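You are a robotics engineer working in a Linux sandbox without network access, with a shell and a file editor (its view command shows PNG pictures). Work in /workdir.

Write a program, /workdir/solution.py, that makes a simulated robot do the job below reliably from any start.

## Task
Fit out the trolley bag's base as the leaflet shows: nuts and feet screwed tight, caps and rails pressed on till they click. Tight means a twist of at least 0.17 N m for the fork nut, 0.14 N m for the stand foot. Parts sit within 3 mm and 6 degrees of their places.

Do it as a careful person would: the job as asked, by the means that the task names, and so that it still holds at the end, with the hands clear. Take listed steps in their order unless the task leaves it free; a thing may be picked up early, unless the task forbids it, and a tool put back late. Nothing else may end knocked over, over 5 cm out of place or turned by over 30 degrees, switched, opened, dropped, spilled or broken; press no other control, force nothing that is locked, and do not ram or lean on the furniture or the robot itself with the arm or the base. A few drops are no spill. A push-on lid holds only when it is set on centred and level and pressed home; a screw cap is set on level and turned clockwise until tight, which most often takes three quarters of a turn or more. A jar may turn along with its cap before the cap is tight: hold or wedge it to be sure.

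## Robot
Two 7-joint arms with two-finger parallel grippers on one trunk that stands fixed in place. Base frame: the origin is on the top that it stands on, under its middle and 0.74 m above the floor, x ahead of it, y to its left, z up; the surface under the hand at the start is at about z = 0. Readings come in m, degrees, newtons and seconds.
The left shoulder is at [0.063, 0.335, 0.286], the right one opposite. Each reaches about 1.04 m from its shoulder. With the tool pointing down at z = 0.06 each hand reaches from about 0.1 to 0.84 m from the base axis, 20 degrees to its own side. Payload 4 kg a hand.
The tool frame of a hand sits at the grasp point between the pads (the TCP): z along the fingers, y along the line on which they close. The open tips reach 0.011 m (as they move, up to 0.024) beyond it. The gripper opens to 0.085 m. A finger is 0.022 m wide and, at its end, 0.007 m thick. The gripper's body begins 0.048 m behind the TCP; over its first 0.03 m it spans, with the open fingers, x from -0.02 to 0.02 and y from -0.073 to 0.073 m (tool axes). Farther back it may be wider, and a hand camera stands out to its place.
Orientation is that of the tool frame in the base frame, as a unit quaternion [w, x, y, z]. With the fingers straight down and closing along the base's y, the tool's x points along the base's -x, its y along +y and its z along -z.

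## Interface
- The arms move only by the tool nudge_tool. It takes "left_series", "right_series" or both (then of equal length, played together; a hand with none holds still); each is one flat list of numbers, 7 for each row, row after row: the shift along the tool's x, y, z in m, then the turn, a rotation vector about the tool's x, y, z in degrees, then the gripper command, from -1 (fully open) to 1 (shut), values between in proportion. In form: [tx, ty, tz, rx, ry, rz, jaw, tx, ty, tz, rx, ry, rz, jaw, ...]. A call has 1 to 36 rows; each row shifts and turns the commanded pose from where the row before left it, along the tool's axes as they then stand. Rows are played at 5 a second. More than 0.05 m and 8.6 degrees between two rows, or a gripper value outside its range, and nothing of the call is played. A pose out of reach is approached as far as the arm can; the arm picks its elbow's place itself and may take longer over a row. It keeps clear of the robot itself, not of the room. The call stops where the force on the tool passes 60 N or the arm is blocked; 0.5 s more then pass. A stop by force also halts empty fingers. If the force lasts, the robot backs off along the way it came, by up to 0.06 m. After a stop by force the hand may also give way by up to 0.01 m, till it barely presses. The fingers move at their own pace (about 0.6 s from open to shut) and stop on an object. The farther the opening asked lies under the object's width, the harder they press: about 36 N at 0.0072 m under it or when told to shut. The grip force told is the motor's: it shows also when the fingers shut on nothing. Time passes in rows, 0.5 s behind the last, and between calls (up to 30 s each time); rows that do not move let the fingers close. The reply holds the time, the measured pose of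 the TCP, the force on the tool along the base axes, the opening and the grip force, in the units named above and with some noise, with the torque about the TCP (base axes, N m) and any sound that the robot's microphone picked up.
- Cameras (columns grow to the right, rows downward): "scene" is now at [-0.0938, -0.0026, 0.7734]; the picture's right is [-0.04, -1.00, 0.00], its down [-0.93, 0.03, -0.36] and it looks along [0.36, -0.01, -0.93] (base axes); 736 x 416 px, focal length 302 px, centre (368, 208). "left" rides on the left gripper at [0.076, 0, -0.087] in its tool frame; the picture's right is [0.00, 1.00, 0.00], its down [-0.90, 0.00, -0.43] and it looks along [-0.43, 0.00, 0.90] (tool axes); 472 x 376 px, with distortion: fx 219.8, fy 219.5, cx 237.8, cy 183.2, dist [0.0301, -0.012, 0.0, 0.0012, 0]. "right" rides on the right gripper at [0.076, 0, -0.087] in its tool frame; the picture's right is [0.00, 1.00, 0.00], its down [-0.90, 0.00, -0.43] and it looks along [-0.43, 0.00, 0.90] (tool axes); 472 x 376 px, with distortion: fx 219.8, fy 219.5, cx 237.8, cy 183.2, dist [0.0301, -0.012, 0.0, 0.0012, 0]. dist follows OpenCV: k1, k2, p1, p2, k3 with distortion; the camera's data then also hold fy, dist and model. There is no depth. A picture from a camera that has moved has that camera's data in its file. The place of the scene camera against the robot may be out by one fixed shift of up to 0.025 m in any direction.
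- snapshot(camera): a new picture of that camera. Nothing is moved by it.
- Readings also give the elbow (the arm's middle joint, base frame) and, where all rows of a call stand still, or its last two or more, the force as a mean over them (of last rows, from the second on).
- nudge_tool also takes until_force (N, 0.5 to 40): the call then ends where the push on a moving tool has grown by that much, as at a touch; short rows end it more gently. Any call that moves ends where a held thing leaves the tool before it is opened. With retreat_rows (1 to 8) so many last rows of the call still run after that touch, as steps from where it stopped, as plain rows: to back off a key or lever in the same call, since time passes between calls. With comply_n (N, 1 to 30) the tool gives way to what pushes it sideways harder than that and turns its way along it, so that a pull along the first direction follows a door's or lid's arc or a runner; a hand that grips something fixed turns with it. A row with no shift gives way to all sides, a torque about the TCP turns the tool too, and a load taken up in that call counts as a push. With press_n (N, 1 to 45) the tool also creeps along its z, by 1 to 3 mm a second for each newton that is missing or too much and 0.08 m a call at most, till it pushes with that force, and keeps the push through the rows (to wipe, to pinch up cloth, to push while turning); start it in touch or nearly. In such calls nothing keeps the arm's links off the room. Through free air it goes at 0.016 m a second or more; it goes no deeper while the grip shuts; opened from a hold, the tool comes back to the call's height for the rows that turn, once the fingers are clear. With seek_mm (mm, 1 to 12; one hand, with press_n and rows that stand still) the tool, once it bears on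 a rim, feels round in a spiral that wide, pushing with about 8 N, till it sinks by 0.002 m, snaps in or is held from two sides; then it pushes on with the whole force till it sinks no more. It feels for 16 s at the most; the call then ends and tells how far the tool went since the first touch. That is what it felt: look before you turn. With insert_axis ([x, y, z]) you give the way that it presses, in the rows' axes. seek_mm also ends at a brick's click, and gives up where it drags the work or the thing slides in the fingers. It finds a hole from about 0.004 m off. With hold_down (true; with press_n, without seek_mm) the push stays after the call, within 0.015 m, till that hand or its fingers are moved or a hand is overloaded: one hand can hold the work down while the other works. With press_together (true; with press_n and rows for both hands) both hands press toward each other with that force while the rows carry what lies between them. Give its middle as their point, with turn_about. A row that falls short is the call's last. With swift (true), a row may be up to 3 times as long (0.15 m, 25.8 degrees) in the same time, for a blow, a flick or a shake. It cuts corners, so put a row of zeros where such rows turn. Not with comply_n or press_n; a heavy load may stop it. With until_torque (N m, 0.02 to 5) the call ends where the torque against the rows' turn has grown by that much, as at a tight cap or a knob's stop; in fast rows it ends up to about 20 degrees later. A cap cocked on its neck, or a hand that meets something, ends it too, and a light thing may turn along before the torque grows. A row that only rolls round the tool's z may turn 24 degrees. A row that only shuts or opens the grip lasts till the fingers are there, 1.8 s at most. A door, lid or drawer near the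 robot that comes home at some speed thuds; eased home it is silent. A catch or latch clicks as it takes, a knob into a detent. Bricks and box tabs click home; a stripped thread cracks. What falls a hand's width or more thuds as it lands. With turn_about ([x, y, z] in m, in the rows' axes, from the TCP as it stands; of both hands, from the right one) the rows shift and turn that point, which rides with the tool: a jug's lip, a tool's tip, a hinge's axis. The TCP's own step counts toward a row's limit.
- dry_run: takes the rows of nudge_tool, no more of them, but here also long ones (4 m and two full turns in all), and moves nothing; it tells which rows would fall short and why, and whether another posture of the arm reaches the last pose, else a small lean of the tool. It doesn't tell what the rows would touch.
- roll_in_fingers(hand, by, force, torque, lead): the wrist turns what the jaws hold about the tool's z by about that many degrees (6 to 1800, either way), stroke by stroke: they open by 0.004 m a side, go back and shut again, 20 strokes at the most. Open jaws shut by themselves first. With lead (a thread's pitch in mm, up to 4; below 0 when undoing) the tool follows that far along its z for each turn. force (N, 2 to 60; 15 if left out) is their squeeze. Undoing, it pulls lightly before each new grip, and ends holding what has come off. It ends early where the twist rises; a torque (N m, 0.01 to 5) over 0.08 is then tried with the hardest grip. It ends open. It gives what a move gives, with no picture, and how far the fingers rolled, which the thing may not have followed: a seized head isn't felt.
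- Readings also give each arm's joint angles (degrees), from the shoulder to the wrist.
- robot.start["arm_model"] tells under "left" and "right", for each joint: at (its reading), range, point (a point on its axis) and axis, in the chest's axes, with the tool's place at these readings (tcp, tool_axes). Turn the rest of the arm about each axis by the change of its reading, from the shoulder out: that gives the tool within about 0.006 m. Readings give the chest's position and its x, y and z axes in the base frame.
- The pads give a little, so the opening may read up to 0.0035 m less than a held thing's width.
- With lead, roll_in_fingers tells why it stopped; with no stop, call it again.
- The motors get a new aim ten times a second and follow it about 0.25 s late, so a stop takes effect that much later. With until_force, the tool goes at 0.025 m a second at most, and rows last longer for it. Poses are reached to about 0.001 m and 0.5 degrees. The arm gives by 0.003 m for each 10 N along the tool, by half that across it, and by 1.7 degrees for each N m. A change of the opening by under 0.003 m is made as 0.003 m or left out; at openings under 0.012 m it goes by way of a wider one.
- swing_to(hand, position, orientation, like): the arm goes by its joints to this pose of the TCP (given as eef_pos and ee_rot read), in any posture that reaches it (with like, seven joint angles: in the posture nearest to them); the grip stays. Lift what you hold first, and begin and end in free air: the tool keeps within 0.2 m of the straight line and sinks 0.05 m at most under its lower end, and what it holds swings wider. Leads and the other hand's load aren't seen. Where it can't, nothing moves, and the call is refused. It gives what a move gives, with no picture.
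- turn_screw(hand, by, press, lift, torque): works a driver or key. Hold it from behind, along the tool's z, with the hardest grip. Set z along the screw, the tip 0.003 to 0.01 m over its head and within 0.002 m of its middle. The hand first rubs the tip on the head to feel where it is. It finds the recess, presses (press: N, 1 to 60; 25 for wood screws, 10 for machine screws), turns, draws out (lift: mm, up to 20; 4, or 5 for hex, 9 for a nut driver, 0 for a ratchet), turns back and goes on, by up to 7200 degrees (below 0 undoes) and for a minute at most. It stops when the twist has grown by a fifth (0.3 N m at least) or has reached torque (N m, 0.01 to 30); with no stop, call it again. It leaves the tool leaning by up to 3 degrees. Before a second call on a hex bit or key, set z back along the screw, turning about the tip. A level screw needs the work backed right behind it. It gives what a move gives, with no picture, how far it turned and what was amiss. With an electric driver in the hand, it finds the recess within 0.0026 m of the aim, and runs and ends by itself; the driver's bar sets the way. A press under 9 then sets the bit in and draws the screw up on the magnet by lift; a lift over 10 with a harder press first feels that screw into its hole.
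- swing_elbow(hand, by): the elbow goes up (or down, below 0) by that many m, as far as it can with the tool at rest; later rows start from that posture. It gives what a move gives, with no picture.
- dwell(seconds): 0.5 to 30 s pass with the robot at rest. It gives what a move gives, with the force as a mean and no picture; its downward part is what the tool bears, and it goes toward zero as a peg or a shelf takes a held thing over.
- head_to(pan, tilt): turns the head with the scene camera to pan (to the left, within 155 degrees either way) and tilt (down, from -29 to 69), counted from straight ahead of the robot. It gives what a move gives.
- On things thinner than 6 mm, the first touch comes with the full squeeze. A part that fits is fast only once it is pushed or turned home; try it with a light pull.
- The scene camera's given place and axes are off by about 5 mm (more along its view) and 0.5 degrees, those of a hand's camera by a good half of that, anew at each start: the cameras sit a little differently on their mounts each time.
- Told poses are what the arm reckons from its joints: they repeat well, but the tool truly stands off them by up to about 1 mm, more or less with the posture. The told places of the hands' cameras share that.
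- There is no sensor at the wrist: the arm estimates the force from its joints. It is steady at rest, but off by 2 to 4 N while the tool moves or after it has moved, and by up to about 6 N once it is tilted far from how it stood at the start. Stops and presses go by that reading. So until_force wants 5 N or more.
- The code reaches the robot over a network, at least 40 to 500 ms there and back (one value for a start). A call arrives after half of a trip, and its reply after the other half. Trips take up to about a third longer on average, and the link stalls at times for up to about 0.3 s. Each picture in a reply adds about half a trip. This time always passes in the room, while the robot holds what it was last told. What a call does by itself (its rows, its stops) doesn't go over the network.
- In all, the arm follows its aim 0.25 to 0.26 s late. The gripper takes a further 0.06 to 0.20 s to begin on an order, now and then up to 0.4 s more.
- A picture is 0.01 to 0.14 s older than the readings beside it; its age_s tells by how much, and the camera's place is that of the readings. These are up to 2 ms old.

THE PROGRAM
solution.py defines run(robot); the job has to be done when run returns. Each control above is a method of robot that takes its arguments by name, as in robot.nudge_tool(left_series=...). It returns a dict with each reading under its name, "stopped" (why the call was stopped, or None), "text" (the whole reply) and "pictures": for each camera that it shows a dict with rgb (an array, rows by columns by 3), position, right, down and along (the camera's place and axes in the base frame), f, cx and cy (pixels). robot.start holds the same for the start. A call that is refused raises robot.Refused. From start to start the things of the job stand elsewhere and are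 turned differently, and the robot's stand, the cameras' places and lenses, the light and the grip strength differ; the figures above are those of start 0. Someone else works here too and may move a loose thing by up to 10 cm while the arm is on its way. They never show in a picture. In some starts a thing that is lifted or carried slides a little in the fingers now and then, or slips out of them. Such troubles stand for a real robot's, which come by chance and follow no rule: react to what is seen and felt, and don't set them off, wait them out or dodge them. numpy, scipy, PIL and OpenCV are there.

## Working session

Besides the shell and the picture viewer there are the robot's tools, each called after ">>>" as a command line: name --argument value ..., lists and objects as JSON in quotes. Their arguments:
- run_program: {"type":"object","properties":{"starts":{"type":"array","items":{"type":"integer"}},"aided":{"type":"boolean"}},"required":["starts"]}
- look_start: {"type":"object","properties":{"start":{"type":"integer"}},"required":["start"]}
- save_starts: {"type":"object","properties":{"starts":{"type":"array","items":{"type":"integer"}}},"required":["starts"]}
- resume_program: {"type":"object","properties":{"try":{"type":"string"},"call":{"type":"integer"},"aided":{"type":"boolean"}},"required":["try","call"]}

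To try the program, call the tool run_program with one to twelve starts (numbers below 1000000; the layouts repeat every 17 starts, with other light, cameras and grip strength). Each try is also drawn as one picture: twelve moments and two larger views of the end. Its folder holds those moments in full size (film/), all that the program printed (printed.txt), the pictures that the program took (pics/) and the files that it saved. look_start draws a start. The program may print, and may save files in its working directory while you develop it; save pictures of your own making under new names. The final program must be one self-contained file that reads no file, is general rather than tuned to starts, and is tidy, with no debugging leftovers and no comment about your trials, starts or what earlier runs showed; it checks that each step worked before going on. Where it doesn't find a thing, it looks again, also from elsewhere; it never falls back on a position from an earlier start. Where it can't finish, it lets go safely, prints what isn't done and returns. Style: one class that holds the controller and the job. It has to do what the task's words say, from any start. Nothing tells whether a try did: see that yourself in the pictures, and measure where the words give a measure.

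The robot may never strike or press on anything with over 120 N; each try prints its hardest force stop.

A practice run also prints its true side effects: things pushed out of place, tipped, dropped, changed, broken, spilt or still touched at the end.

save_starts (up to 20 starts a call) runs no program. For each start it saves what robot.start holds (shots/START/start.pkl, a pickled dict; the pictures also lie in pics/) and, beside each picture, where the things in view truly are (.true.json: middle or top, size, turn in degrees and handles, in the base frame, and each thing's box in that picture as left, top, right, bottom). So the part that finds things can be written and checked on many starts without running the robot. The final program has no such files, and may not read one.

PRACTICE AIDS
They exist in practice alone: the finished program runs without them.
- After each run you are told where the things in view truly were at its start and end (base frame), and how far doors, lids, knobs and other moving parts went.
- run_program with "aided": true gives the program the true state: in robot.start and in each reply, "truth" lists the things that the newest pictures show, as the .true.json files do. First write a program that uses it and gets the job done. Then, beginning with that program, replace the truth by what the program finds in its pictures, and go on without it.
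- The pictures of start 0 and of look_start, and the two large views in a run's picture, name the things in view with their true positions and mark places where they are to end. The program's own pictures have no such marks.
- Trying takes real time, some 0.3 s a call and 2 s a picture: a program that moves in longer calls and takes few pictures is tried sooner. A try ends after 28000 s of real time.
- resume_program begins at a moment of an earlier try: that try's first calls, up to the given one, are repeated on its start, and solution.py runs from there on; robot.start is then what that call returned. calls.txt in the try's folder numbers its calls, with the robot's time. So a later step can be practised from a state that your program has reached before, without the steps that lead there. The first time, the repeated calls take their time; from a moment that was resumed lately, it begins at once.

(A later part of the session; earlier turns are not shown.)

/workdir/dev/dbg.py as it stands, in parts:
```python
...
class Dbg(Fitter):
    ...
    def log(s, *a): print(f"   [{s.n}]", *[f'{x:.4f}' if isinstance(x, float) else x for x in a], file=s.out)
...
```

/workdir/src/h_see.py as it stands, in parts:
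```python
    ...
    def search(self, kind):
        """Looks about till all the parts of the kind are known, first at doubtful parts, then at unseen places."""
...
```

View /workdir/v/a.png

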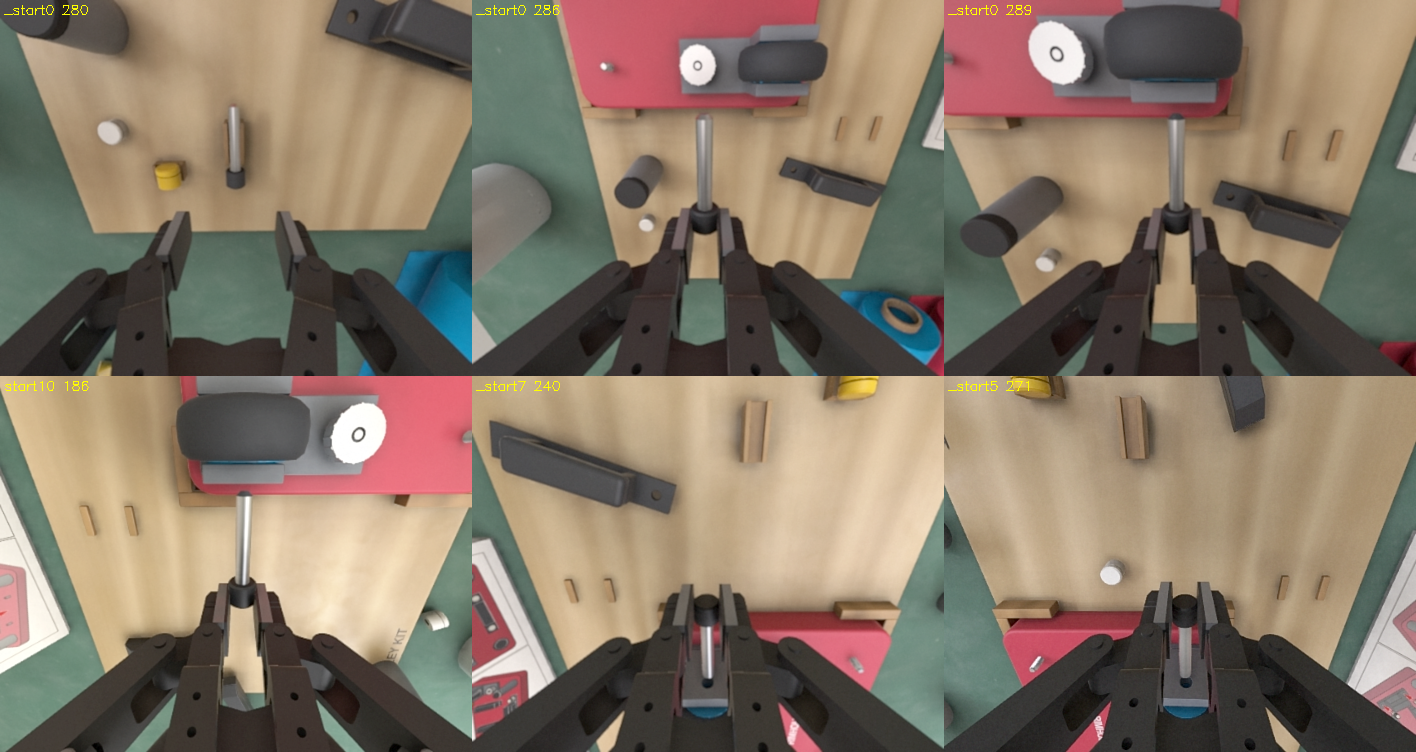

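```bash
cd /workdir && cat > dev/r4.py <<'EOF'
import sys,glob,re
for d in sorted(glob.glob(f'/workdir/runs/{sys.argv[1]}*')):
    for blk in open(d+'/log.txt').read().split('=== ')[1:]:
        m=re.match(r'\[(\d+)\] t(\d+) cpu\d+ (.*) try (\d+)',blk)
        if sys.argv[2] not in m[3] or 'take True' not in blk or int(m[4])>int(sys.argv[3]): continue
        pre=blk.split('short')[0]; H=re.findall(r'\n(\d+) t\d+ (\w+) (\S*?).*?\[([^]]*)\] l(\d+) y(-?\d+) w(\S+) .*H\[([^]]*)\]t(\d+)',pre)
        if not H: continue
        f=lambda s:' '.join(f'{float(x):4.1f}' for x in s.split())
        print(d[-7:],m[1],m[3][-1],'y',H[-1][5],'w',H[0][6],'| H',f(H[0][7]),'t',[int(h[8]) for h in H],'SLID' if 'SLID' in pre else '',[round(float(x)*1000) for x in re.findall(r'short (\S+)',blk)],re.findall(r'pushed (\S+)',blk))
EOF
python3 dev/r4.py 016 "axle pin" 1; python3 dev/r4.py 016 "axle cap" 1 | cut -c1-150
```

```text
_start0 208 L y 1 w 15.7 | H  2.5 -0.4 -2.4 t [90, 90, 91, 91, 92, 94] SLID [14, 35, 46, 35] []
_start0 274 R y 1 w 15.7 | H  1.8  0.7 -4.7 t [90, 88, 87, 87, 87, 87]  [50, 49, 49, 48] []
_start1 217 R y -0 w 15.7 | H  1.0  0.4 -0.1 t [90, 91, 90, 90, 90, 90]  [1] []
start10 171 L y -179 w 15.6 | H  2.3  0.5 -3.6 t [90, 90, 90, 90, 90, 90]  [52, 51, 52, 3] []
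start10 255 R y 0 w 16.1 | H -0.4 -0.7  1.4 t [95, 95, 89, 89, 88, 88] SLID [49, 50, 50, 50] []
start14 166 L y -0 w 15.7 | H  0.6  1.1 -1.9 t [90, 90, 91, 91, 91, 92]  [15, 15, 23, 46] []
start14 264 R y 180 w 15.7 | H -1.2 -0.6 -1.0 t [90, 89, 91, 91, 91, 91]  [14, 1] []
start16 219 L y 0 w 15.7 | H  1.3  0.7 -1.3 t [90, 90, 91, 91, 91, 91]  [0] []
_start2 223 L y 0 w 15.5 | H  0.2 -0.2 -1.2 t [90, 89, 90, 90, 90, 90]  [1] []
_start2 243 R y -1 w 15.5 | H -0.0 -0.3 -0.5 t [90, 90, 90, 90, 89, 89]  [0] []
_start3 183 L y 0 w 15.5 | H -0.3  0.6 -0.6 t [90, 91, 91, 91, 92, 92]  [14, 1] []
_start3 207 R y 180 w 15.5 | H  1.2  0.5 -1.3 t [90, 90, 91, 91, 91, 92]  [1] []
_start5 215 L y 180 w 15.6 | H  0.7  1.2 -3.2 t [90, 89, 88, 88, 88, 85] SLID [41, 41, 42, 42] []
_start5 334 R y 180 w 15.6 | H  0.4 -0.8 -0.6 t [95, 90, 91, 91, 91, 90]  [0] []
_start6 190 L y -180 w 15.6 | H -0.3  0.1 -2.0 t [90, 89, 89, 89, 88, 89]  [1] []
_start6 210 R y 180 w 15.6 | H -0.6 -0.8 -1.8 t [90, 90, 91, 91, 91, 90]  [1] []
_start7 205 L y -0 w 15.6 | H -1.0 -0.7 -2.3 t [90, 89, 91, 91, 91, 91]  [1] []
_start7 225 R y 180 w 15.6 | H -0.2  0.7  0.1 t [90, 90, 90, 90, 85, 86] SLID [47, 47, 47, 47] []
_start8 199 L y 1 w 15.7 | H -0.6 -0.5 -0.5 t [90, 90, 91, 91, 91, 91]  [16, 46, 48, 1] []
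_start9 181 L y -0 w 15.5 | H  1.1  0.4 -2.2 t [90, 90, 92, 92, 92, 91]  [5, 1] []
_start9 205 R y -180 w 15.5 | H  1.2  0.4 -1.4 t [90, 90, 91, 91, 91, 91]  [1] []
_start0 358 L y 0 w 17.5 | H -0.3 -0.5 -1.6 t [90, 91, 90, 90, 90, 90, 90, 90, 90] SLID [1] ['0.0024']
_start1 237 L y 0 w 17.7 | H -0.4 -0.2 -1.1 t [90, 89, 88, 88, 88, 88, 88, 89, 89] SLID [1] ['0.0042']
_start1 272 R y 180 w 17.7 | H  0.6 -0.2  1.3 t [90, 89, 88, 88, 88, 88, 88, 88, 88] SLID [1] ['0.0093']
start14 288 L y 0 w 17.6 | H  0.7  0.3 -2.2 t [90, 90, 90, 90, 90, 90, 89, 90, 89]  [1] ['0.0098']
start14 363 R y 180 w 17.6 | H -1.7 -0.1 -0.0 t [90, 90, 90, 90, 90, 90, 90, 90, 90]  [0] ['0.0031']
start16 275 L y 0 w 17.5 | H  0.2  0.6 -1.1 t [90, 90, 89, 89, 90, 89, 89, 90, 89] SLID [1] ['0.0059']
_start2 263 L y 0 w 17.5 | H -0.1 -0.1 -2.2 t [90, 89, 89, 89, 89, 89, 89, 89, 89]  [1] ['0.0023']
_start2 298 R y -180 w 18.2 | H -0.9 -0.1  1.0 t [90, 87, 89, 89, 89, 89, 89, 89, 89] SLID [1] ['0.0076']
_start3 239 L y 1 w 17.8 | H  0.6  0.4 -0.9 t [90, 90, 89, 89, 89, 89, 89, 90, 90]  [1] ['0.0073']
_start3 360 R y -180 w 17.8 | H -1.0  0.6 -1.2 t [90, 88, 88, 88, 88, 88, 88, 89, 89] SLID [1] ['0.0051']
_start5 354 R y 179 w 17.5 | H -1.3  0.3 -0.1 t [90, 89, 89, 89, 89, 89, 89, 89, 89]  [1] ['0.0109']
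_start6 243 L y 1 w 17.6 | H -0.5 -0.1 -1.1 t [90, 89, 89, 89, 89, 89, 89, 89, 89]  [0] ['0.0038']
_start6 278 R y 180 w 17.6 | H  0.2  0.6  1.3 t [90, 91, 89, 89, 89, 89, 88, 89, 88] SLID [1] ['0.0037']
_start7 323 L y -0 w 17.7 | H -0.7 -0.8 -1.4 t [90, 90, 89, 89, 89, 89, 89, 89, 89] SLID [1] ['0.0073']
_start7 405 R y 180 w 17.7 | H -1.9  0.4  0.6 t [90, 89, 90, 90, 90, 90, 90, 89, 89] SLID [0] ['0.0042']
_start8 385 R y 180 w 17.9 | H -0.6 -0.3 -0.2 t [90, 88, 88, 88, 88, 88, 88, 88, 88] SLID [1] ['0.0041']
_start9 237 L y 0 w 17.6 | H  0.0  0.0 -1.4 t [90, 88, 88, 88, 89, 89, 89, 89, 89]  [0] ['0.0083']
_start9 315 R y -109 w 17.6 | H -1.3  0.0  1.4 t [90, 87]  [] []
```

```bash
cd /workdir && python3 - <<'EOF'
import glob,re
for d in sorted(glob.glob('runs/016*')):
    L=open(d+'/log.txt').read().split('\n'); seen=set()
    for i,l in enumerate(L):
        if l.startswith('==='): cur=re.search(r'cpu\d+ (.*) try',l)[1]; blk=l
        if 'SLID' in l and blk not in seen and 'try 1' in blk:
            seen.add(blk); print(d[-7:],cur,re.sub(r'\s+',' ',L[i-1].split('share')[1]),re.sub(r'\s+',' ',l)[:100])
EOF
grep -h -A1 "standoff" runs/016*/log.txt | grep -B1 "confirm" | grep standoff | awk '{gsub(/\[/,"",$3); print $3}' | sort -n | head -12 | tr '\n' ' '
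```

```text
_start0 wheel fork R  [0.74 0.75 0.77 0.64] 659.6394  [59] SLID [-0.6 0.5 2.5] [ 0.25 -2.57 0.15] true-est [ 1.3 -0.2 0.4] yaw-90.0 tilt2
_start0 axle pin L  [0.66 0.74 0.75 0.39] 106.4838  [223] SLID [-1.2 -0.2 1.6] [-0. -3. 0.3] true-est [0.6 3. 2.8] yaw173.0 tilt91
_start0 axle cap L  [0.7 0.71 0.36 0.33] 115.7841  [376] SLID [-1.7 -0.3 1.3] [0. 1.07 0.16] true-est [0.5 2.1 3. ] yaw179.0 tilt90
_start0 stand foot R  [0.41 0.6 0.74 0.74] 228.8226  [432] SLID [0.6 0.5 4. ] [ 0.1 -1.02 0. ] true-est [-0.8 -0. -1.1] yaw-122.0 tilt2
_start0 grab handle L  [0.55 0.65 0.65 0.7 ] 300.5010  [589] SLID [-0.9 -0.6 2.9] [-0.13 -2.42 0.65] true-est [0.9 0.6 0.7] yaw-90.0 tilt0
_start1 wheel fork R  [0.78 0.79 0.79 0.61] 630.0125  [61] SLID [-1.4 -0.5 3.2] [-0.05 -3.38 0.11] true-est [-0.8 -0.1 -0.1] yaw-90.0 tilt4
_start1 axle cap L  [0.77 0.84 0.4 0.4 ] 112.7828  [249] SLID [-1.5 -0. 1.5] [-0. 0.38 0.01] true-est [0.5 1.3 2.3] yaw-173.0 tilt89
_start1 axle cap R  [0.71 0.84 0.81 0.4 ] 101.0954  [285] SLID [-1.2 -0.3 2.9] [0. 0.84 0.13] true-est [-0.9 -1.3 2.3] yaw-169.0 tilt89
_start1 skid rail L  [0.68 0.69 0.49 0.49] 193.2826  [408] SLID [-1.9 -0.2 1.6] [-0.05 -0.08 0.33] true-est [-1.3 -0.1 2.2] yaw89.0 tilt1
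_start1 skid rail R  [0.44 0.62 0.63 0.63] 192.2947  [431] SLID [-0.9 -0.1 7. ] [-0.03 -0.78 -0.3 ] true-est [ 0. -0.2 2.3] yaw90.0 tilt1
start10 wheel L  [0.58 0.68 0.71 0.7 ] 90.2997  [144] SLID [-1.4 -0.3 4.1] [-0.11 0.8 -0.03] true-est [-1.8 0.3 4.7] yaw91.0 tilt91
start10 wheel R  [0.7 0.7 0.71 0.72] 88.7561  [163] SLID [-2.3 0. 4.8] [ 0.09 1.33 -0.14] true-est [-2.1 -0.1 4.7] yaw-123.0 tilt89
start10 axle pin L  [0.58 0.62 0.49 0.65] 150.9629  [204] SLID [-1.2 -1.1 10.4] [ 0. -2.23 0.02] true-est [-2.6 -1.6 14.6] yaw146.0 tilt91
start10 axle pin R  [0.55 0.62 0.61 0.57] 150.6363  [267] SLID [-1.6 0.3 2.4] [ 0. -6.35 -0.12] true-est [0. 1.4 4.4] yaw-84.0 tilt95
start10 skid rail L  [0.65 0.79 0.79 0.79] 196.2032  [406] SLID [-0.7 0.3 3.4] [-0. -0.74 -0.02] true-est [0.1 0.1 1.4] yaw90.0 tilt1
start14 wheel L  [0.62 0.66 0.69 0.69] 92.7302  [127] SLID [-1.2 -0.3 3.5] [-0.23 0. 0.36] true-est [ 0.6 -1. 4.9] yaw-67.0 tilt89
start14 axle pin L  [0.75 0.8 0.8 0.47] 105.4275  [189] SLID [-0.9 -0.1 1.9] [-0. -1.26 -0.03] true-est [-0.3 0.9 3. ] yaw-172.0 tilt92
start14 skid rail R  [0.66 0.72 0.72 0.6 ] 197.7299  [499] SLID [-0.8 -0.8 1.9] [-0.05 -0.79 0.23] true-est [-0.7 -0.8 2.1] yaw89.0 tilt2
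start14 handle cap R  [0.54 0.55 0.58 0.61] 79.7037  [613] SLID [-4.2 -0.4 6.2] [-0.05 -0.33 -0.02] true-est [-0.2 1. 7.2] yaw-131.0 tilt0
start16 wheel L  [0.59 0.63 0.65 0.66] 92.5617  [188] SLID [-1.9 0.3 3.5] [0.07 1.1 0.1 ] true-est [ 1.9 -0. 5.3] yaw62.0 tilt90
start16 wheel R  [0.65 0.66 0.68 0.69] 93.1007  [211] SLID [-1.1 -0.1 2.9] [-0.13 -0.08 0.26] true-est [ 2. -0.2 4.7] yaw-107.0 tilt89
start16 axle cap L  [0.67 0.74 0.35 0.32] 106.2784  [287] SLID [-1.6 0.4 1.3] [0. 1.25 0.07] true-est [0. 0.8 2.4] yaw-180.0 tilt90
start16 skid rail L  [0.6 0.65 0.49 0.49] 196.6878  [450] SLID [-2. 0.7 1.5] [ 0.03 -0.82 0.03] true-est [1.2 0.1 2. ] yaw-90.0 tilt1
_start2 wheel L  [0.72 0.74 0.74 0.74] 93.3674  [160] SLID [-1.2 -0.2 3.9] [-0.08 1. 0.06] true-est [ 1.2 -0.2 4.8] yaw-92.0 tilt89
_start2 axle cap R  [0.75 0.77 0.41 0.41] 105.4006  [311] SLID [-1.9 0.1 2.1] [-0. -1.55 0.15] true-est [-0.4 -0.8 1.4] yaw-155.0 tilt87
_start2 skid rail L  [0.55 0.55 0.56 0.56] 202.7291  [492] SLID [ 1. -0.6 5.5] [-0.07 1.21 0.41] true-est [-1.1 -1. 5.8] yaw90.0 tilt1
_start2 skid rail R  [0.53 0.66 0.63 0.61] 199.4213  [516] SLID [-1.5 -0.8 3.4] [-0.05 -0.87 0.2 ] true-est [ 0.8 -1. 3.3] yaw-90.0 tilt1
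_start3 wheel fork R  [0.7 0.57 0.54 0.44] 670.0456  [59] SLID [-0.6 -0.5 -1.9] [ 0.17 0.32 -0.01] true-est [-0.8 -0.1 -1.2] yaw-90.0 tilt0
_start3 wheel R  [0.7 0.72 0.73 0.74] 92.2643  [175] SLID [-1.5 -0.5 4.2] [-0.15 1.08 -0.09] true-est [ 1.8 -1.1 5. ] yaw-87.0 tilt89
_start3 axle cap R  [0.71 0.36 0.38 0.36] 104.2422  [373] SLID [-2. -0.3 -0.1] [0. 0.16 0.16] true-est [-0.6 -1. 1.4] yaw8.0 tilt88
_start5 wheel R  [0.67 0.7 0.73 0.73] 94.3869  [207] SLID [-0.9 -0.1 4. ] [-0.08 0.8 -0.1 ] true-est [-2.5 0.4 5. ] yaw99.0 tilt91
_start5 axle pin L  [0.64 0.64 0.56 0.66] 161.4344  [230] SLID [-1. -0.8 10.5] [-0.01 -1.05 0.53] true-est [-2.1 -1.2 13.7] yaw-167.0 tilt88
_start5 stand foot L  [0.6 0.67 0.48 0.39] 220.8560  [529] SLID [ 0.2 0. -2. ] [ 0.17 -2.11 0.04] true-est [-3. 1.7 -1.3] yaw18.0 tilt1
_start6 wheel R  [0.68 0.67 0.69 0.69] 95.5484  [185] SLID [-1.7 -0.2 3.7] [-0.07 0.55 -0.05] true-est [-1.1 -0.1 4.9] yaw57.0 tilt90
_start6 axle cap R  [0.69 0.86 0.87 0.39] 109.4042  [291] SLID [-1.4 0.3 3.7] [-0. 2.06 -0.06] true-est [ 1. -0.6 2.2] yaw-30.0 tilt91
_start7 fork nut L  [0.56 0.71 0.71 0.69] 107.4782  [80] SLID [-0.5 0.5 3.1] [0.1 3.91 0.01] true-est [1.8 0.3 0.6] yaw32.0 tilt8
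_start7 wheel L  [0.72 0.73 0.74 0.74] 93.0671  [162] SLID [-1.1 0.5 4. ] [-0.12 0.35 0.52] true-est [ 2.3 -0.2 5.6] yaw-102.0 tilt89
_start7 wheel R  [0.62 0.63 0.65 0.66] 94.0755  [197] SLID [-1.1 0.3 4.4] [0.11 0.79 0.24] true-est [3. 0.8 5.7] yaw88.0 tilt91
_start7 axle pin R  [0.58 0.62 0.64 0.47] 94.0526  [240] SLID [-0.7 0.6 2.7] [0. 4.64 0.22] true-est [ 0.3 -0.2 4.7] yaw1.0 tilt90
_start7 axle cap L  [0.65 0.74 0.39 0.33] 106.0945  [342] SLID [-1.6 0.2 1.8] [-0. 0.68 0.02] true-est [0.1 1. 2.6] yaw175.0 tilt89
_start7 axle cap R  [0.66 0.76 0.41 0.39] 105.2148  [424] SLID [-2.1 0.3 2.8] [ 0.01 0.12 -0.2 ] true-est [ 1.1 -0.6 2. ] yaw-178.0 tilt90
_start7 skid rail R  [0.54 0.7 0.65 0.6 ] 198.5657  [522] SLID [-1.5 0.3 2.8] [-0.06 -3.53 -0.09] true-est [1.4 0.8 1.5] yaw90.0 tilt3
_start8 wheel R  [0.72 0.73 0.74 0.75] 90.6261  [167] SLID [-1.7 -0.8 4.4] [-0.19 0.68 0.11] true-est [ 1.3 -0.3 5.6] yaw-177.0 tilt89
_start8 axle cap R  [0.69 0.84 0.35 0.37] 106.1936  [398] SLID [-1.4 0.5 2.6] [ 0. -0.05 -0.07] true-est [-0.2 -1.7 2.6] yaw154.0 tilt88
_start8 handle cap R  [0.7 0.8 0.76 0.79] 81.0840  [570] SLID [-1.9 0.2 2.4] [-0.02 2.37 -0.01] true-est [-1.1 1. 1.4] yaw41.0 tilt4
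_start9 wheel R  [0.65 0.69 0.71 0.69] 92.4544  [169] SLID [-1.4 -0. 2.2] [-0.16 0.08 0.42] true-est [ 2. -0.7 4. ] yaw-103.0 tilt89
_start9 skid rail R  [0.68 0.73 0.61 0.6 ] 201.2222  [523] SLID [-0.9 -0.5 2. ] [-0.08 -0.35 -0. ] true-est [ 1.2 -0. 1.6] yaw90.0 tilt1
0.24 0.27 0.27 0.3 0.39 0.48 0.49 0.49 0.5 0.51 0.52 0.52 
```

```bash
cd /workdir && ls && wc -l src/* && cat src/a_head.py src/b_shape.py src/c_vision.py
```

```text
bad.py
dev
ed.py
lay.py
lg.sh
mk.sh
mont.py
ms.py
pics
runs
shots
solution.py
src
start0
tab.py
v
  108 src/a_head.py
  108 src/b_shape.py
  146 src/c_vision.py
   79 src/d_arm.py
  117 src/e_kit.py
  274 src/f_find.py
  249 src/g_job.py
  273 src/h_see.py
  123 src/i_plan.py
  262 src/j_fit.py
    3 src/z_run.py
 1742 total
"""Fits out the trolley bag's base as its leaflet shows.

Lengths are in metres. A pose is a 4x4 matrix; a part's own z is its upright or its axis.
"""
import contextlib
import functools
import itertools
import math
import re

import cv2
import numpy as np
from scipy.linalg import block_diag
from scipy.spatial import ConvexHull
from scipy.spatial.transform import Rotation

MM = 0.001
X, Y, Z = np.eye(3)
HANDS = ("left", "right")
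SIDES = {"left": 1, "right": -1}


class Bag:
    """A bundle of named values, equal only to itself."""

    def __init__(self, **values):
        self.__dict__.update(values)


# ---------------------------------------------------------------- poses

def unit(v):
    v = np.asarray(v, float)
    return v / np.linalg.norm(v, axis=-1, keepdims=True)


def rotation(vector):
    return cv2.Rodrigues(np.asarray(vector, float))[0]


def rotation_vector(matrix):
    return Rotation.from_matrix(matrix[:3, :3]).as_rotvec()


def pose_of(position=(0, 0, 0), axes=None):
    pose = np.eye(4)
    pose[:3, 3] = position
    if axes is not None:
        pose[:3, :3] = axes
    return pose


def shift(x=0.0, y=0.0, z=0.0):
    return pose_of((x, y, z))


def turn(axis, degrees):
    return pose_of(axes=rotation(unit(axis) * math.radians(degrees)))


def inverse(pose):
    return pose_of(-pose[:3, :3].T @ pose[:3, 3], pose[:3, :3].T)


def carry(pose, points):
    return np.asarray(points, float) @ pose[:3, :3].T + pose[:3, 3]


def moved(pose, vector):
    return pose_of(pose[:3, 3] + vector, pose[:3, :3])


def twisted(pose, twist):
    """The pose shifted by twist[:3] and turned about its origin by twist[3:], in outer axes."""
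    return pose_of(pose[:3, 3] + twist[:3], rotation(twist[3:]) @ pose[:3, :3])


def angle_between(a, b):
    return math.degrees(math.acos(np.clip(unit(a) @ unit(b), -1, 1)))


def apart(a, b):
    """Distance and angle in degrees between two poses."""
    cosine = (np.trace(a[:3, :3].T @ b[:3, :3]) - 1) / 2
    return np.linalg.norm(a[:3, 3] - b[:3, 3]), math.degrees(math.acos(np.clip(cosine, -1, 1)))


def heading(vector):
    return math.degrees(math.atan2(vector[1], vector[0]))


def aligning(a, b):
    """The least turn that takes direction a to direction b."""
    axis = np.cross(a, b)
    if np.linalg.norm(axis) < 1e-9:
        axis = np.cross(a, X if abs(unit(a)[0]) < 0.9 else Y)
    return turn(axis, angle_between(a, b))


def pointing_down(yaw=0.0, pitch=0.0):
    return turn(Z, yaw) @ turn(Y, 180 + pitch)


def lean_of(tools):
    """The angle in degrees between the fingers and straight down."""
    return np.degrees(np.arccos(np.clip(-tools[..., 2, 2], -1, 1)))


# ---------------------------------------------------------------- shapes, as unions of convex pieces

def box(x0, x1, y0, y1, z0, z1):
    return np.array(list(itertools.product((x0, x1), (y0, y1), (z0, z1))), float) * MM


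def lathe(profile, x=0.0, y=0.0, sides=32):
    """A convex body of revolution from (radius, height) pairs in mm."""
    angles = np.arange(sides) * 2 * np.pi / sides
    return np.array([(x + r * math.cos(a), y + r * math.sin(a), z) for r, z in profile for a in angles]) * MM


def rounded_box(half_x, half_y, radius, levels):
    """A slab with round upright corners; levels are (inset, height) pairs in mm."""
    points = []
    for (inset, z), quarter, step in itertools.product(levels, range(4), range(7)):
        a, middle = (quarter + step / 6) * np.pi / 2, (quarter + 0.5) * np.pi / 2
        points.append((math.copysign(half_x - radius, math.cos(middle)) + (radius - inset) * math.cos(a),
                       math.copysign(half_y - radius, math.sin(middle)) + (radius - inset) * math.sin(a), z))
    return np.array(points) * MM


def ring(centre, normal, radius):
    """The rim of a hole or of a coloured disc, in mm."""
    return np.array(centre, float) * MM, np.array(normal, float), radius * MM, False


def band(height, radius):
    """A groove or a change of colour round a body of revolution, in mm."""
    return Z * height * MM, Z, radius * MM, True


def make_shape(pieces, rings=(), spacing=1.5, crease=50):
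    """Bounding planes of each piece, and points along all edges with the normals of their two faces."""
    planes, rows = [], []
    for points in pieces:
        hull = ConvexHull(points)
        planes.append(np.unique(hull.equations.round(6) + 0.0, axis=0))
        for face, neighbours in enumerate(hull.neighbors):
            for corner, other in enumerate(neighbours):
                n1, n2 = hull.equations[face, :3], hull.equations[other, :3]
                if other > face and n1 @ n2 < 0.9999:
                    a, b = points[np.delete(hull.simplices[face], corner)]
                    length = np.linalg.norm(b - a)
                    count = max(1, round(length / (spacing * MM)))
                    rows += [np.r_[a + (b - a) * (k + 0.5) / count, (b - a) / length, n1, n2,
                                   angle_between(n1, n2) > crease, length / count] for k in range(count)]
    for centre, normal, radius, radial in rings:
        u = aligning(Z, normal)[:3, 0]
        v = np.cross(normal, u)
        count = max(12, round(2 * np.pi * radius / (spacing * MM)))
        for a in np.arange(count) * 2 * np.pi / count:
            spoke = u * math.cos(a) + v * math.sin(a)
            face = spoke if radial else normal
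            rows.append(np.r_[centre + radius * spoke, np.cross(normal, spoke), face, face, 1, 2 * np.pi * radius / count])
    rows = np.array(rows)
    corners = np.vstack(pieces)
    middle = (corners.min(0) + corners.max(0)) / 2
    return Bag(pieces=pieces, planes=planes, low=corners.min(0), high=corners.max(0), points=rows[:, :3], tangents=rows[:, 3:6], face1=rows[:, 6:9],
               face2=rows[:, 9:12], sharp=rows[:, 12] > 0, lengths=rows[:, 13], corners=corners, middle=middle,
               radius=np.linalg.norm(corners - middle, axis=1).max())


def skin(pieces, spacing):
    """Points all over the surface of convex pieces, about so many mm apart."""
    points = []
    for piece in pieces:
        for a, b, c in piece[ConvexHull(piece).simplices]:
            count = math.ceil(max(np.linalg.norm([b - a, c - a, c - b], axis=1)) / (0.6 * spacing * MM))
            shares = np.argwhere(np.tri(count + 1)[::-1]) / count
            points.append(a + shares @ [b - a, c - a])
    points = np.vstack(points)
    middle = points.mean(0)
    points = points[np.argsort(-np.linalg.norm(points - middle, axis=1))]
    return points[np.unique((points / (spacing * MM)).round(), axis=0, return_index=True)[1]]


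def first_hit(shape, eye, rays):
    """Where eye + t * ray first enters the shape (t; infinite for a miss), in the shape's frame."""
    best, towards = np.full(len(rays), np.inf), shape.middle - eye
    near = np.flatnonzero(towards @ towards - (unit(rays) @ towards) ** 2 < shape.radius ** 2)
    for planes in shape.planes:
        slope = rays[near] @ planes[:, :3].T
        slope[np.abs(slope) < 1e-12] = 1e-12
        t = -(planes[:, :3] @ eye + planes[:, 3]) / slope
        enter, leave = np.where(slope < 0, t, -np.inf).max(1), np.where(slope > 0, t, np.inf).min(1)
        best[near] = np.where((enter < leave) & (leave > 0), np.minimum(best[near], enter), best[near])
    return best


def clearance(shape, points):
    """A lower bound of each point's distance from the shape; below zero inside it."""
    return np.min([(points @ planes[:, :3].T + planes[:, 3]).max(1) for planes in shape.planes], axis=0)


def gap_to(shape, pose, points, within):
    """The least clearance of the points from a placed shape, if under `within`."""
    local = (points - pose[:3, 3]) @ pose[:3, :3]
    near = local[((local > shape.low - within) & (local < shape.high + within)).all(1)]
    return min(within, clearance(shape, near).min()) if len(near) else within


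def along_segment(a, b, points):
    """Each point's distance from the segment between a and b."""
    share = np.clip((points - a) @ (b - a) / ((b - a) @ (b - a)), 0, 1)
    return np.linalg.norm(points - a - share[:, None] * (b - a), axis=1)


# ---------------------------------------------------------------- cameras and model fitting

def make_view(picture, mount):
    """A picture with its camera; `mount` is how the camera truly sits against its told place."""
    axes = Rotation.from_matrix(np.array([picture["right"], picture["down"], picture["along"]], float).T)
    told = pose_of(picture["position"], axes.as_matrix())
    return Bag(told=told, pose=told @ mount, focal=np.array([picture["f"], picture.get("fy", picture["f"])]),
               centre=np.array([picture["cx"], picture["cy"]]), dist=np.array(picture.get("dist", np.zeros(5)), float),
               image=np.array(picture["rgb"], np.float32), matter=None, blind=None)


def project(view, points):
    local = (np.asarray(points, float).reshape(-1, 3) - view.pose[:3, 3]) @ view.pose[:3, :3]
    x, y = (local[:, :2] / np.maximum(local[:, 2:], 1e-3)).clip(-1.9, 1.9).T
    k1, k2, p1, p2, _ = view.dist
    r2 = x * x + y * y
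    gain = 1 + k1 * r2 + k2 * np.minimum(r2, 2.5) ** 2
    return np.c_[x * gain + 2 * p1 * x * y + p2 * (r2 + 2 * x * x),
                 y * gain + 2 * p2 * x * y + p1 * (r2 + 2 * y * y)] * view.focal + view.centre


def rays_through(view, pixels):
    matrix = np.array([[view.focal[0], 0, view.centre[0]], [0, view.focal[1], view.centre[1]], [0, 0, 1]])
    flat = cv2.undistortPoints(np.array(pixels, float).reshape(-1, 1, 2), matrix, view.dist).reshape(-1, 2)
    return np.c_[flat, np.ones(len(flat))] @ view.pose[:3, :3].T


def on_level(view, pixels, height):
    rays = rays_through(view, pixels)
    return view.pose[:3, 3] + rays * (height - view.pose[2, 3]) / np.minimum(rays[:, 2:], -1e-3)


def in_frame(view, pixels, border=3):
    return ((pixels >= border) & (pixels < np.array(view.image.shape[1::-1]) - border)).all(-1)


def sample(image, pixels):
    pixels = np.asarray(pixels, np.float32)
    if not len(pixels):
        return np.zeros(pixels.shape[:-1] + image.shape[2:], image.dtype)
    flat = pixels.reshape(len(pixels), -1, 2)
    values = cv2.remap(image, flat[..., 0], flat[..., 1], cv2.INTER_LINEAR, borderMode=cv2.BORDER_REPLICATE)
    return values.reshape(pixels.shape[:-1] + image.shape[2:])


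def seen_edges(shape, pose, view, others=()):
    """The shape's edge points that this view shows, each with its pixel and its normal in the picture."""
    eye = carry(inverse(pose), view.pose[:3, 3])
    rays = shape.points - eye
    front1, front2 = (rays * shape.face1).sum(1) < 0, (rays * shape.face2).sum(1) < 0
    index = np.flatnonzero((front1 != front2) | (front1 & shape.sharp))
    rays, limb = rays[index], (front1 != front2)[index]
    across = unit(np.cross(rays, shape.tangents[index]))
    across *= np.where((across * (shape.face1 + shape.face2)[index]).sum(1) < 0, -1, 1)[:, None]
    depth = np.linalg.norm(rays, axis=1)
    keep = first_hit(shape, eye, rays + across * 0.05 * MM) > 1 - 0.6 * MM / depth
    outline = limb & np.isinf(first_hit(shape, eye, rays + across * (depth * 1.5 / view.focal[0])[:, None]))
    world = carry(pose, shape.points[index])
    pixels = project(view, world)
    along = project(view, world + shape.tangents[index] @ pose[:3, :3].T * 0.1 * MM) - pixels
    scale = np.linalg.norm(along, axis=1) + 1e-9
    normals = np.c_[-along[:, 1], along[:, 0]] / scale[:, None]
    outward = project(view, world + across @ pose[:3, :3].T * 0.1 * MM) - pixels
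    normals *= np.where((normals * outward).sum(1) < 0, -1, 1)[:, None]
    keep &= in_frame(view, pixels) & ((world - view.pose[:3, 3]) @ view.pose[:3, 2] > 0.02)
    if view.blind is not None and keep.any():
        keep &= sample(view.blind, pixels) == 0
    for other, other_pose in others:
        if keep.any():
            back = inverse(other_pose)
            other_eye = carry(back, view.pose[:3, 3])
            keep[keep] = first_hit(other, other_eye, carry(back, world[keep]) - other_eye) > 1 - 0.6 * MM / depth[keep]
    weights = np.minimum(shape.lengths[index] * scale / (0.1 * MM), 4.0) / 2
    return Bag(points=shape.points[index][keep], pixels=pixels[keep], normals=normals[keep], outline=outline[keep],
               weights=weights[keep])


def seek_edges(view, edges, reach):
    """For each edge point, how far along its normal the picture's edge lies, and how clear it is (0 to 1)."""
    steps = np.arange(-reach - 2, reach + 2.01, 0.5)
    line = edges.pixels[:, None] + edges.normals[:, None] * steps[:, None]
    side = edges.normals[:, None, ::-1] * (-0.7, 0.7)
    profile = sum(sample(view.image, line + side * k) for k in (-1, 0, 1)) / 3
    slope = np.linalg.norm(profile[:, 4:] + profile[:, 3:-1] - profile[:, 1:-3] - profile[:, :-4], axis=2) / 3
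    inner = slope[:, 1:-1]
    places = steps[3:-3]
    merit = np.where((inner >= slope[:, :-2]) & (inner > slope[:, 2:]), inner / (inner + 10), 0)
    if view.matter is not None:
        matter = sample(view.matter, line)
        drop = matter[:, :-6] - matter[:, 6:]
        merit *= np.where(edges.outline[:, None], np.clip(0.45 + 0.8 * drop, 0.1, 1), 1)
    best = (merit * np.exp(-0.5 * (places / reach) ** 2)).argmax(1)
    row = np.arange(len(best))
    before, peak, after = slope[row, best], slope[row, best + 1], slope[row, best + 2]
    offsets = places[best] + 0.25 * np.clip((after - before) / (2 * peak - before - after + 1e-6), -1, 1)
    return offsets, np.where(merit[row, best] > 0, np.clip((peak - 2.5) / 6, 0, 1), 0)


def stiffness(spreads, axes=np.eye(3)):
    """The weight of a belief in a pose, from its spreads in mm along these axes and in degrees about them."""
    frame = np.kron(np.eye(2), axes[:3, :3])
    return frame @ np.diag(np.r_[np.array(spreads[:3]) * MM, np.radians(spreads[3:])] ** -2.0) @ frame.T


def twist_between(start, end):
    return np.r_[end[:3, 3] - start[:3, 3], rotation_vector(end[:3, :3] @ start[:3, :3].T)]


def refine(shape, pose, views, reaches, belief, others=(), camera=None):
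    """Pulls the shape's edges onto those of the pictures, held by a belief (a pose and its stiffness).

    With `camera`, the stiffness of the belief that the camera sits as told, its mount is fitted as well,
    and with it the arm's small error in each view.
    """
    unknowns, beliefs = [pose], [belief]
    if camera is not None:
        unknowns += [inverse(views[0].told) @ views[0].pose] + [np.eye(4)] * len(views)
        beliefs += [(np.eye(4), camera)] + [(np.eye(4), stiffness((0.5, 0.5, 0.5, 0.1, 0.1, 0.1)))] * len(views)
    hold = block_diag(*(weight for _, weight in beliefs))
    for reach in reaches:
        rows, found = [], []
        for index, view in enumerate(views):
            edges = seen_edges(shape, unknowns[0], view, others)
            world, told = carry(unknowns[0], edges.points), view.told[:3, :3]
            pull = np.array([((project(view, world + 0.1 * MM * axis) - edges.pixels) * edges.normals).sum(1)
                             for axis in (X, Y, Z)]).T / (0.1 * MM)
            blocks = [np.c_[pull, np.cross(world - unknowns[0][:3, 3], pull)]]
            if camera is not None:
                ride = -np.c_[pull @ told, np.cross(world - view.pose[:3, 3], pull) @ told]
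                blocks += [ride] + [ride * (k == index) for k in range(len(views))]
            rows.append(np.hstack(blocks))
            found.append(np.c_[(*seek_edges(view, edges, reach), edges.weights)] if len(world) else np.zeros((0, 3)))
        rows, (offsets, clear, weights) = np.vstack(rows), np.vstack(found).T
        wanted = np.concatenate([twist_between(now, then) for now, (then, _) in zip(unknowns, beliefs)])
        step = np.zeros(len(hold))
        for tolerance in reach * np.array([1, 0.6, 0.4, 0.3, 0.25, 0.25]):
            trust = weights * clear / (1 + ((offsets - rows @ step) / tolerance) ** 2) ** 2 / max(0.7, 0.2 * reach) ** 2
            normal = rows.T @ (rows * trust[:, None]) + hold
            step = np.linalg.solve(normal, rows.T @ (trust * offsets) + hold @ wanted)
        unknowns = [twisted(now, twist) for now, twist in zip(unknowns, step.reshape(-1, 6))]
        for view, error in zip(views, unknowns[2:]):
            view.pose = view.told @ error @ unknowns[1]
    agreed = (weights * clear * np.exp(-0.5 * ((offsets - rows @ step) / 0.7) ** 2)).sum()
    return Bag(pose=unknowns[0], mount=unknowns[:2][-1], agreed=agreed, length=weights.sum(),
               share=agreed / max(weights.sum(), 1e-9), spread=np.sqrt(np.diag(np.linalg.inv(normal))))
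```

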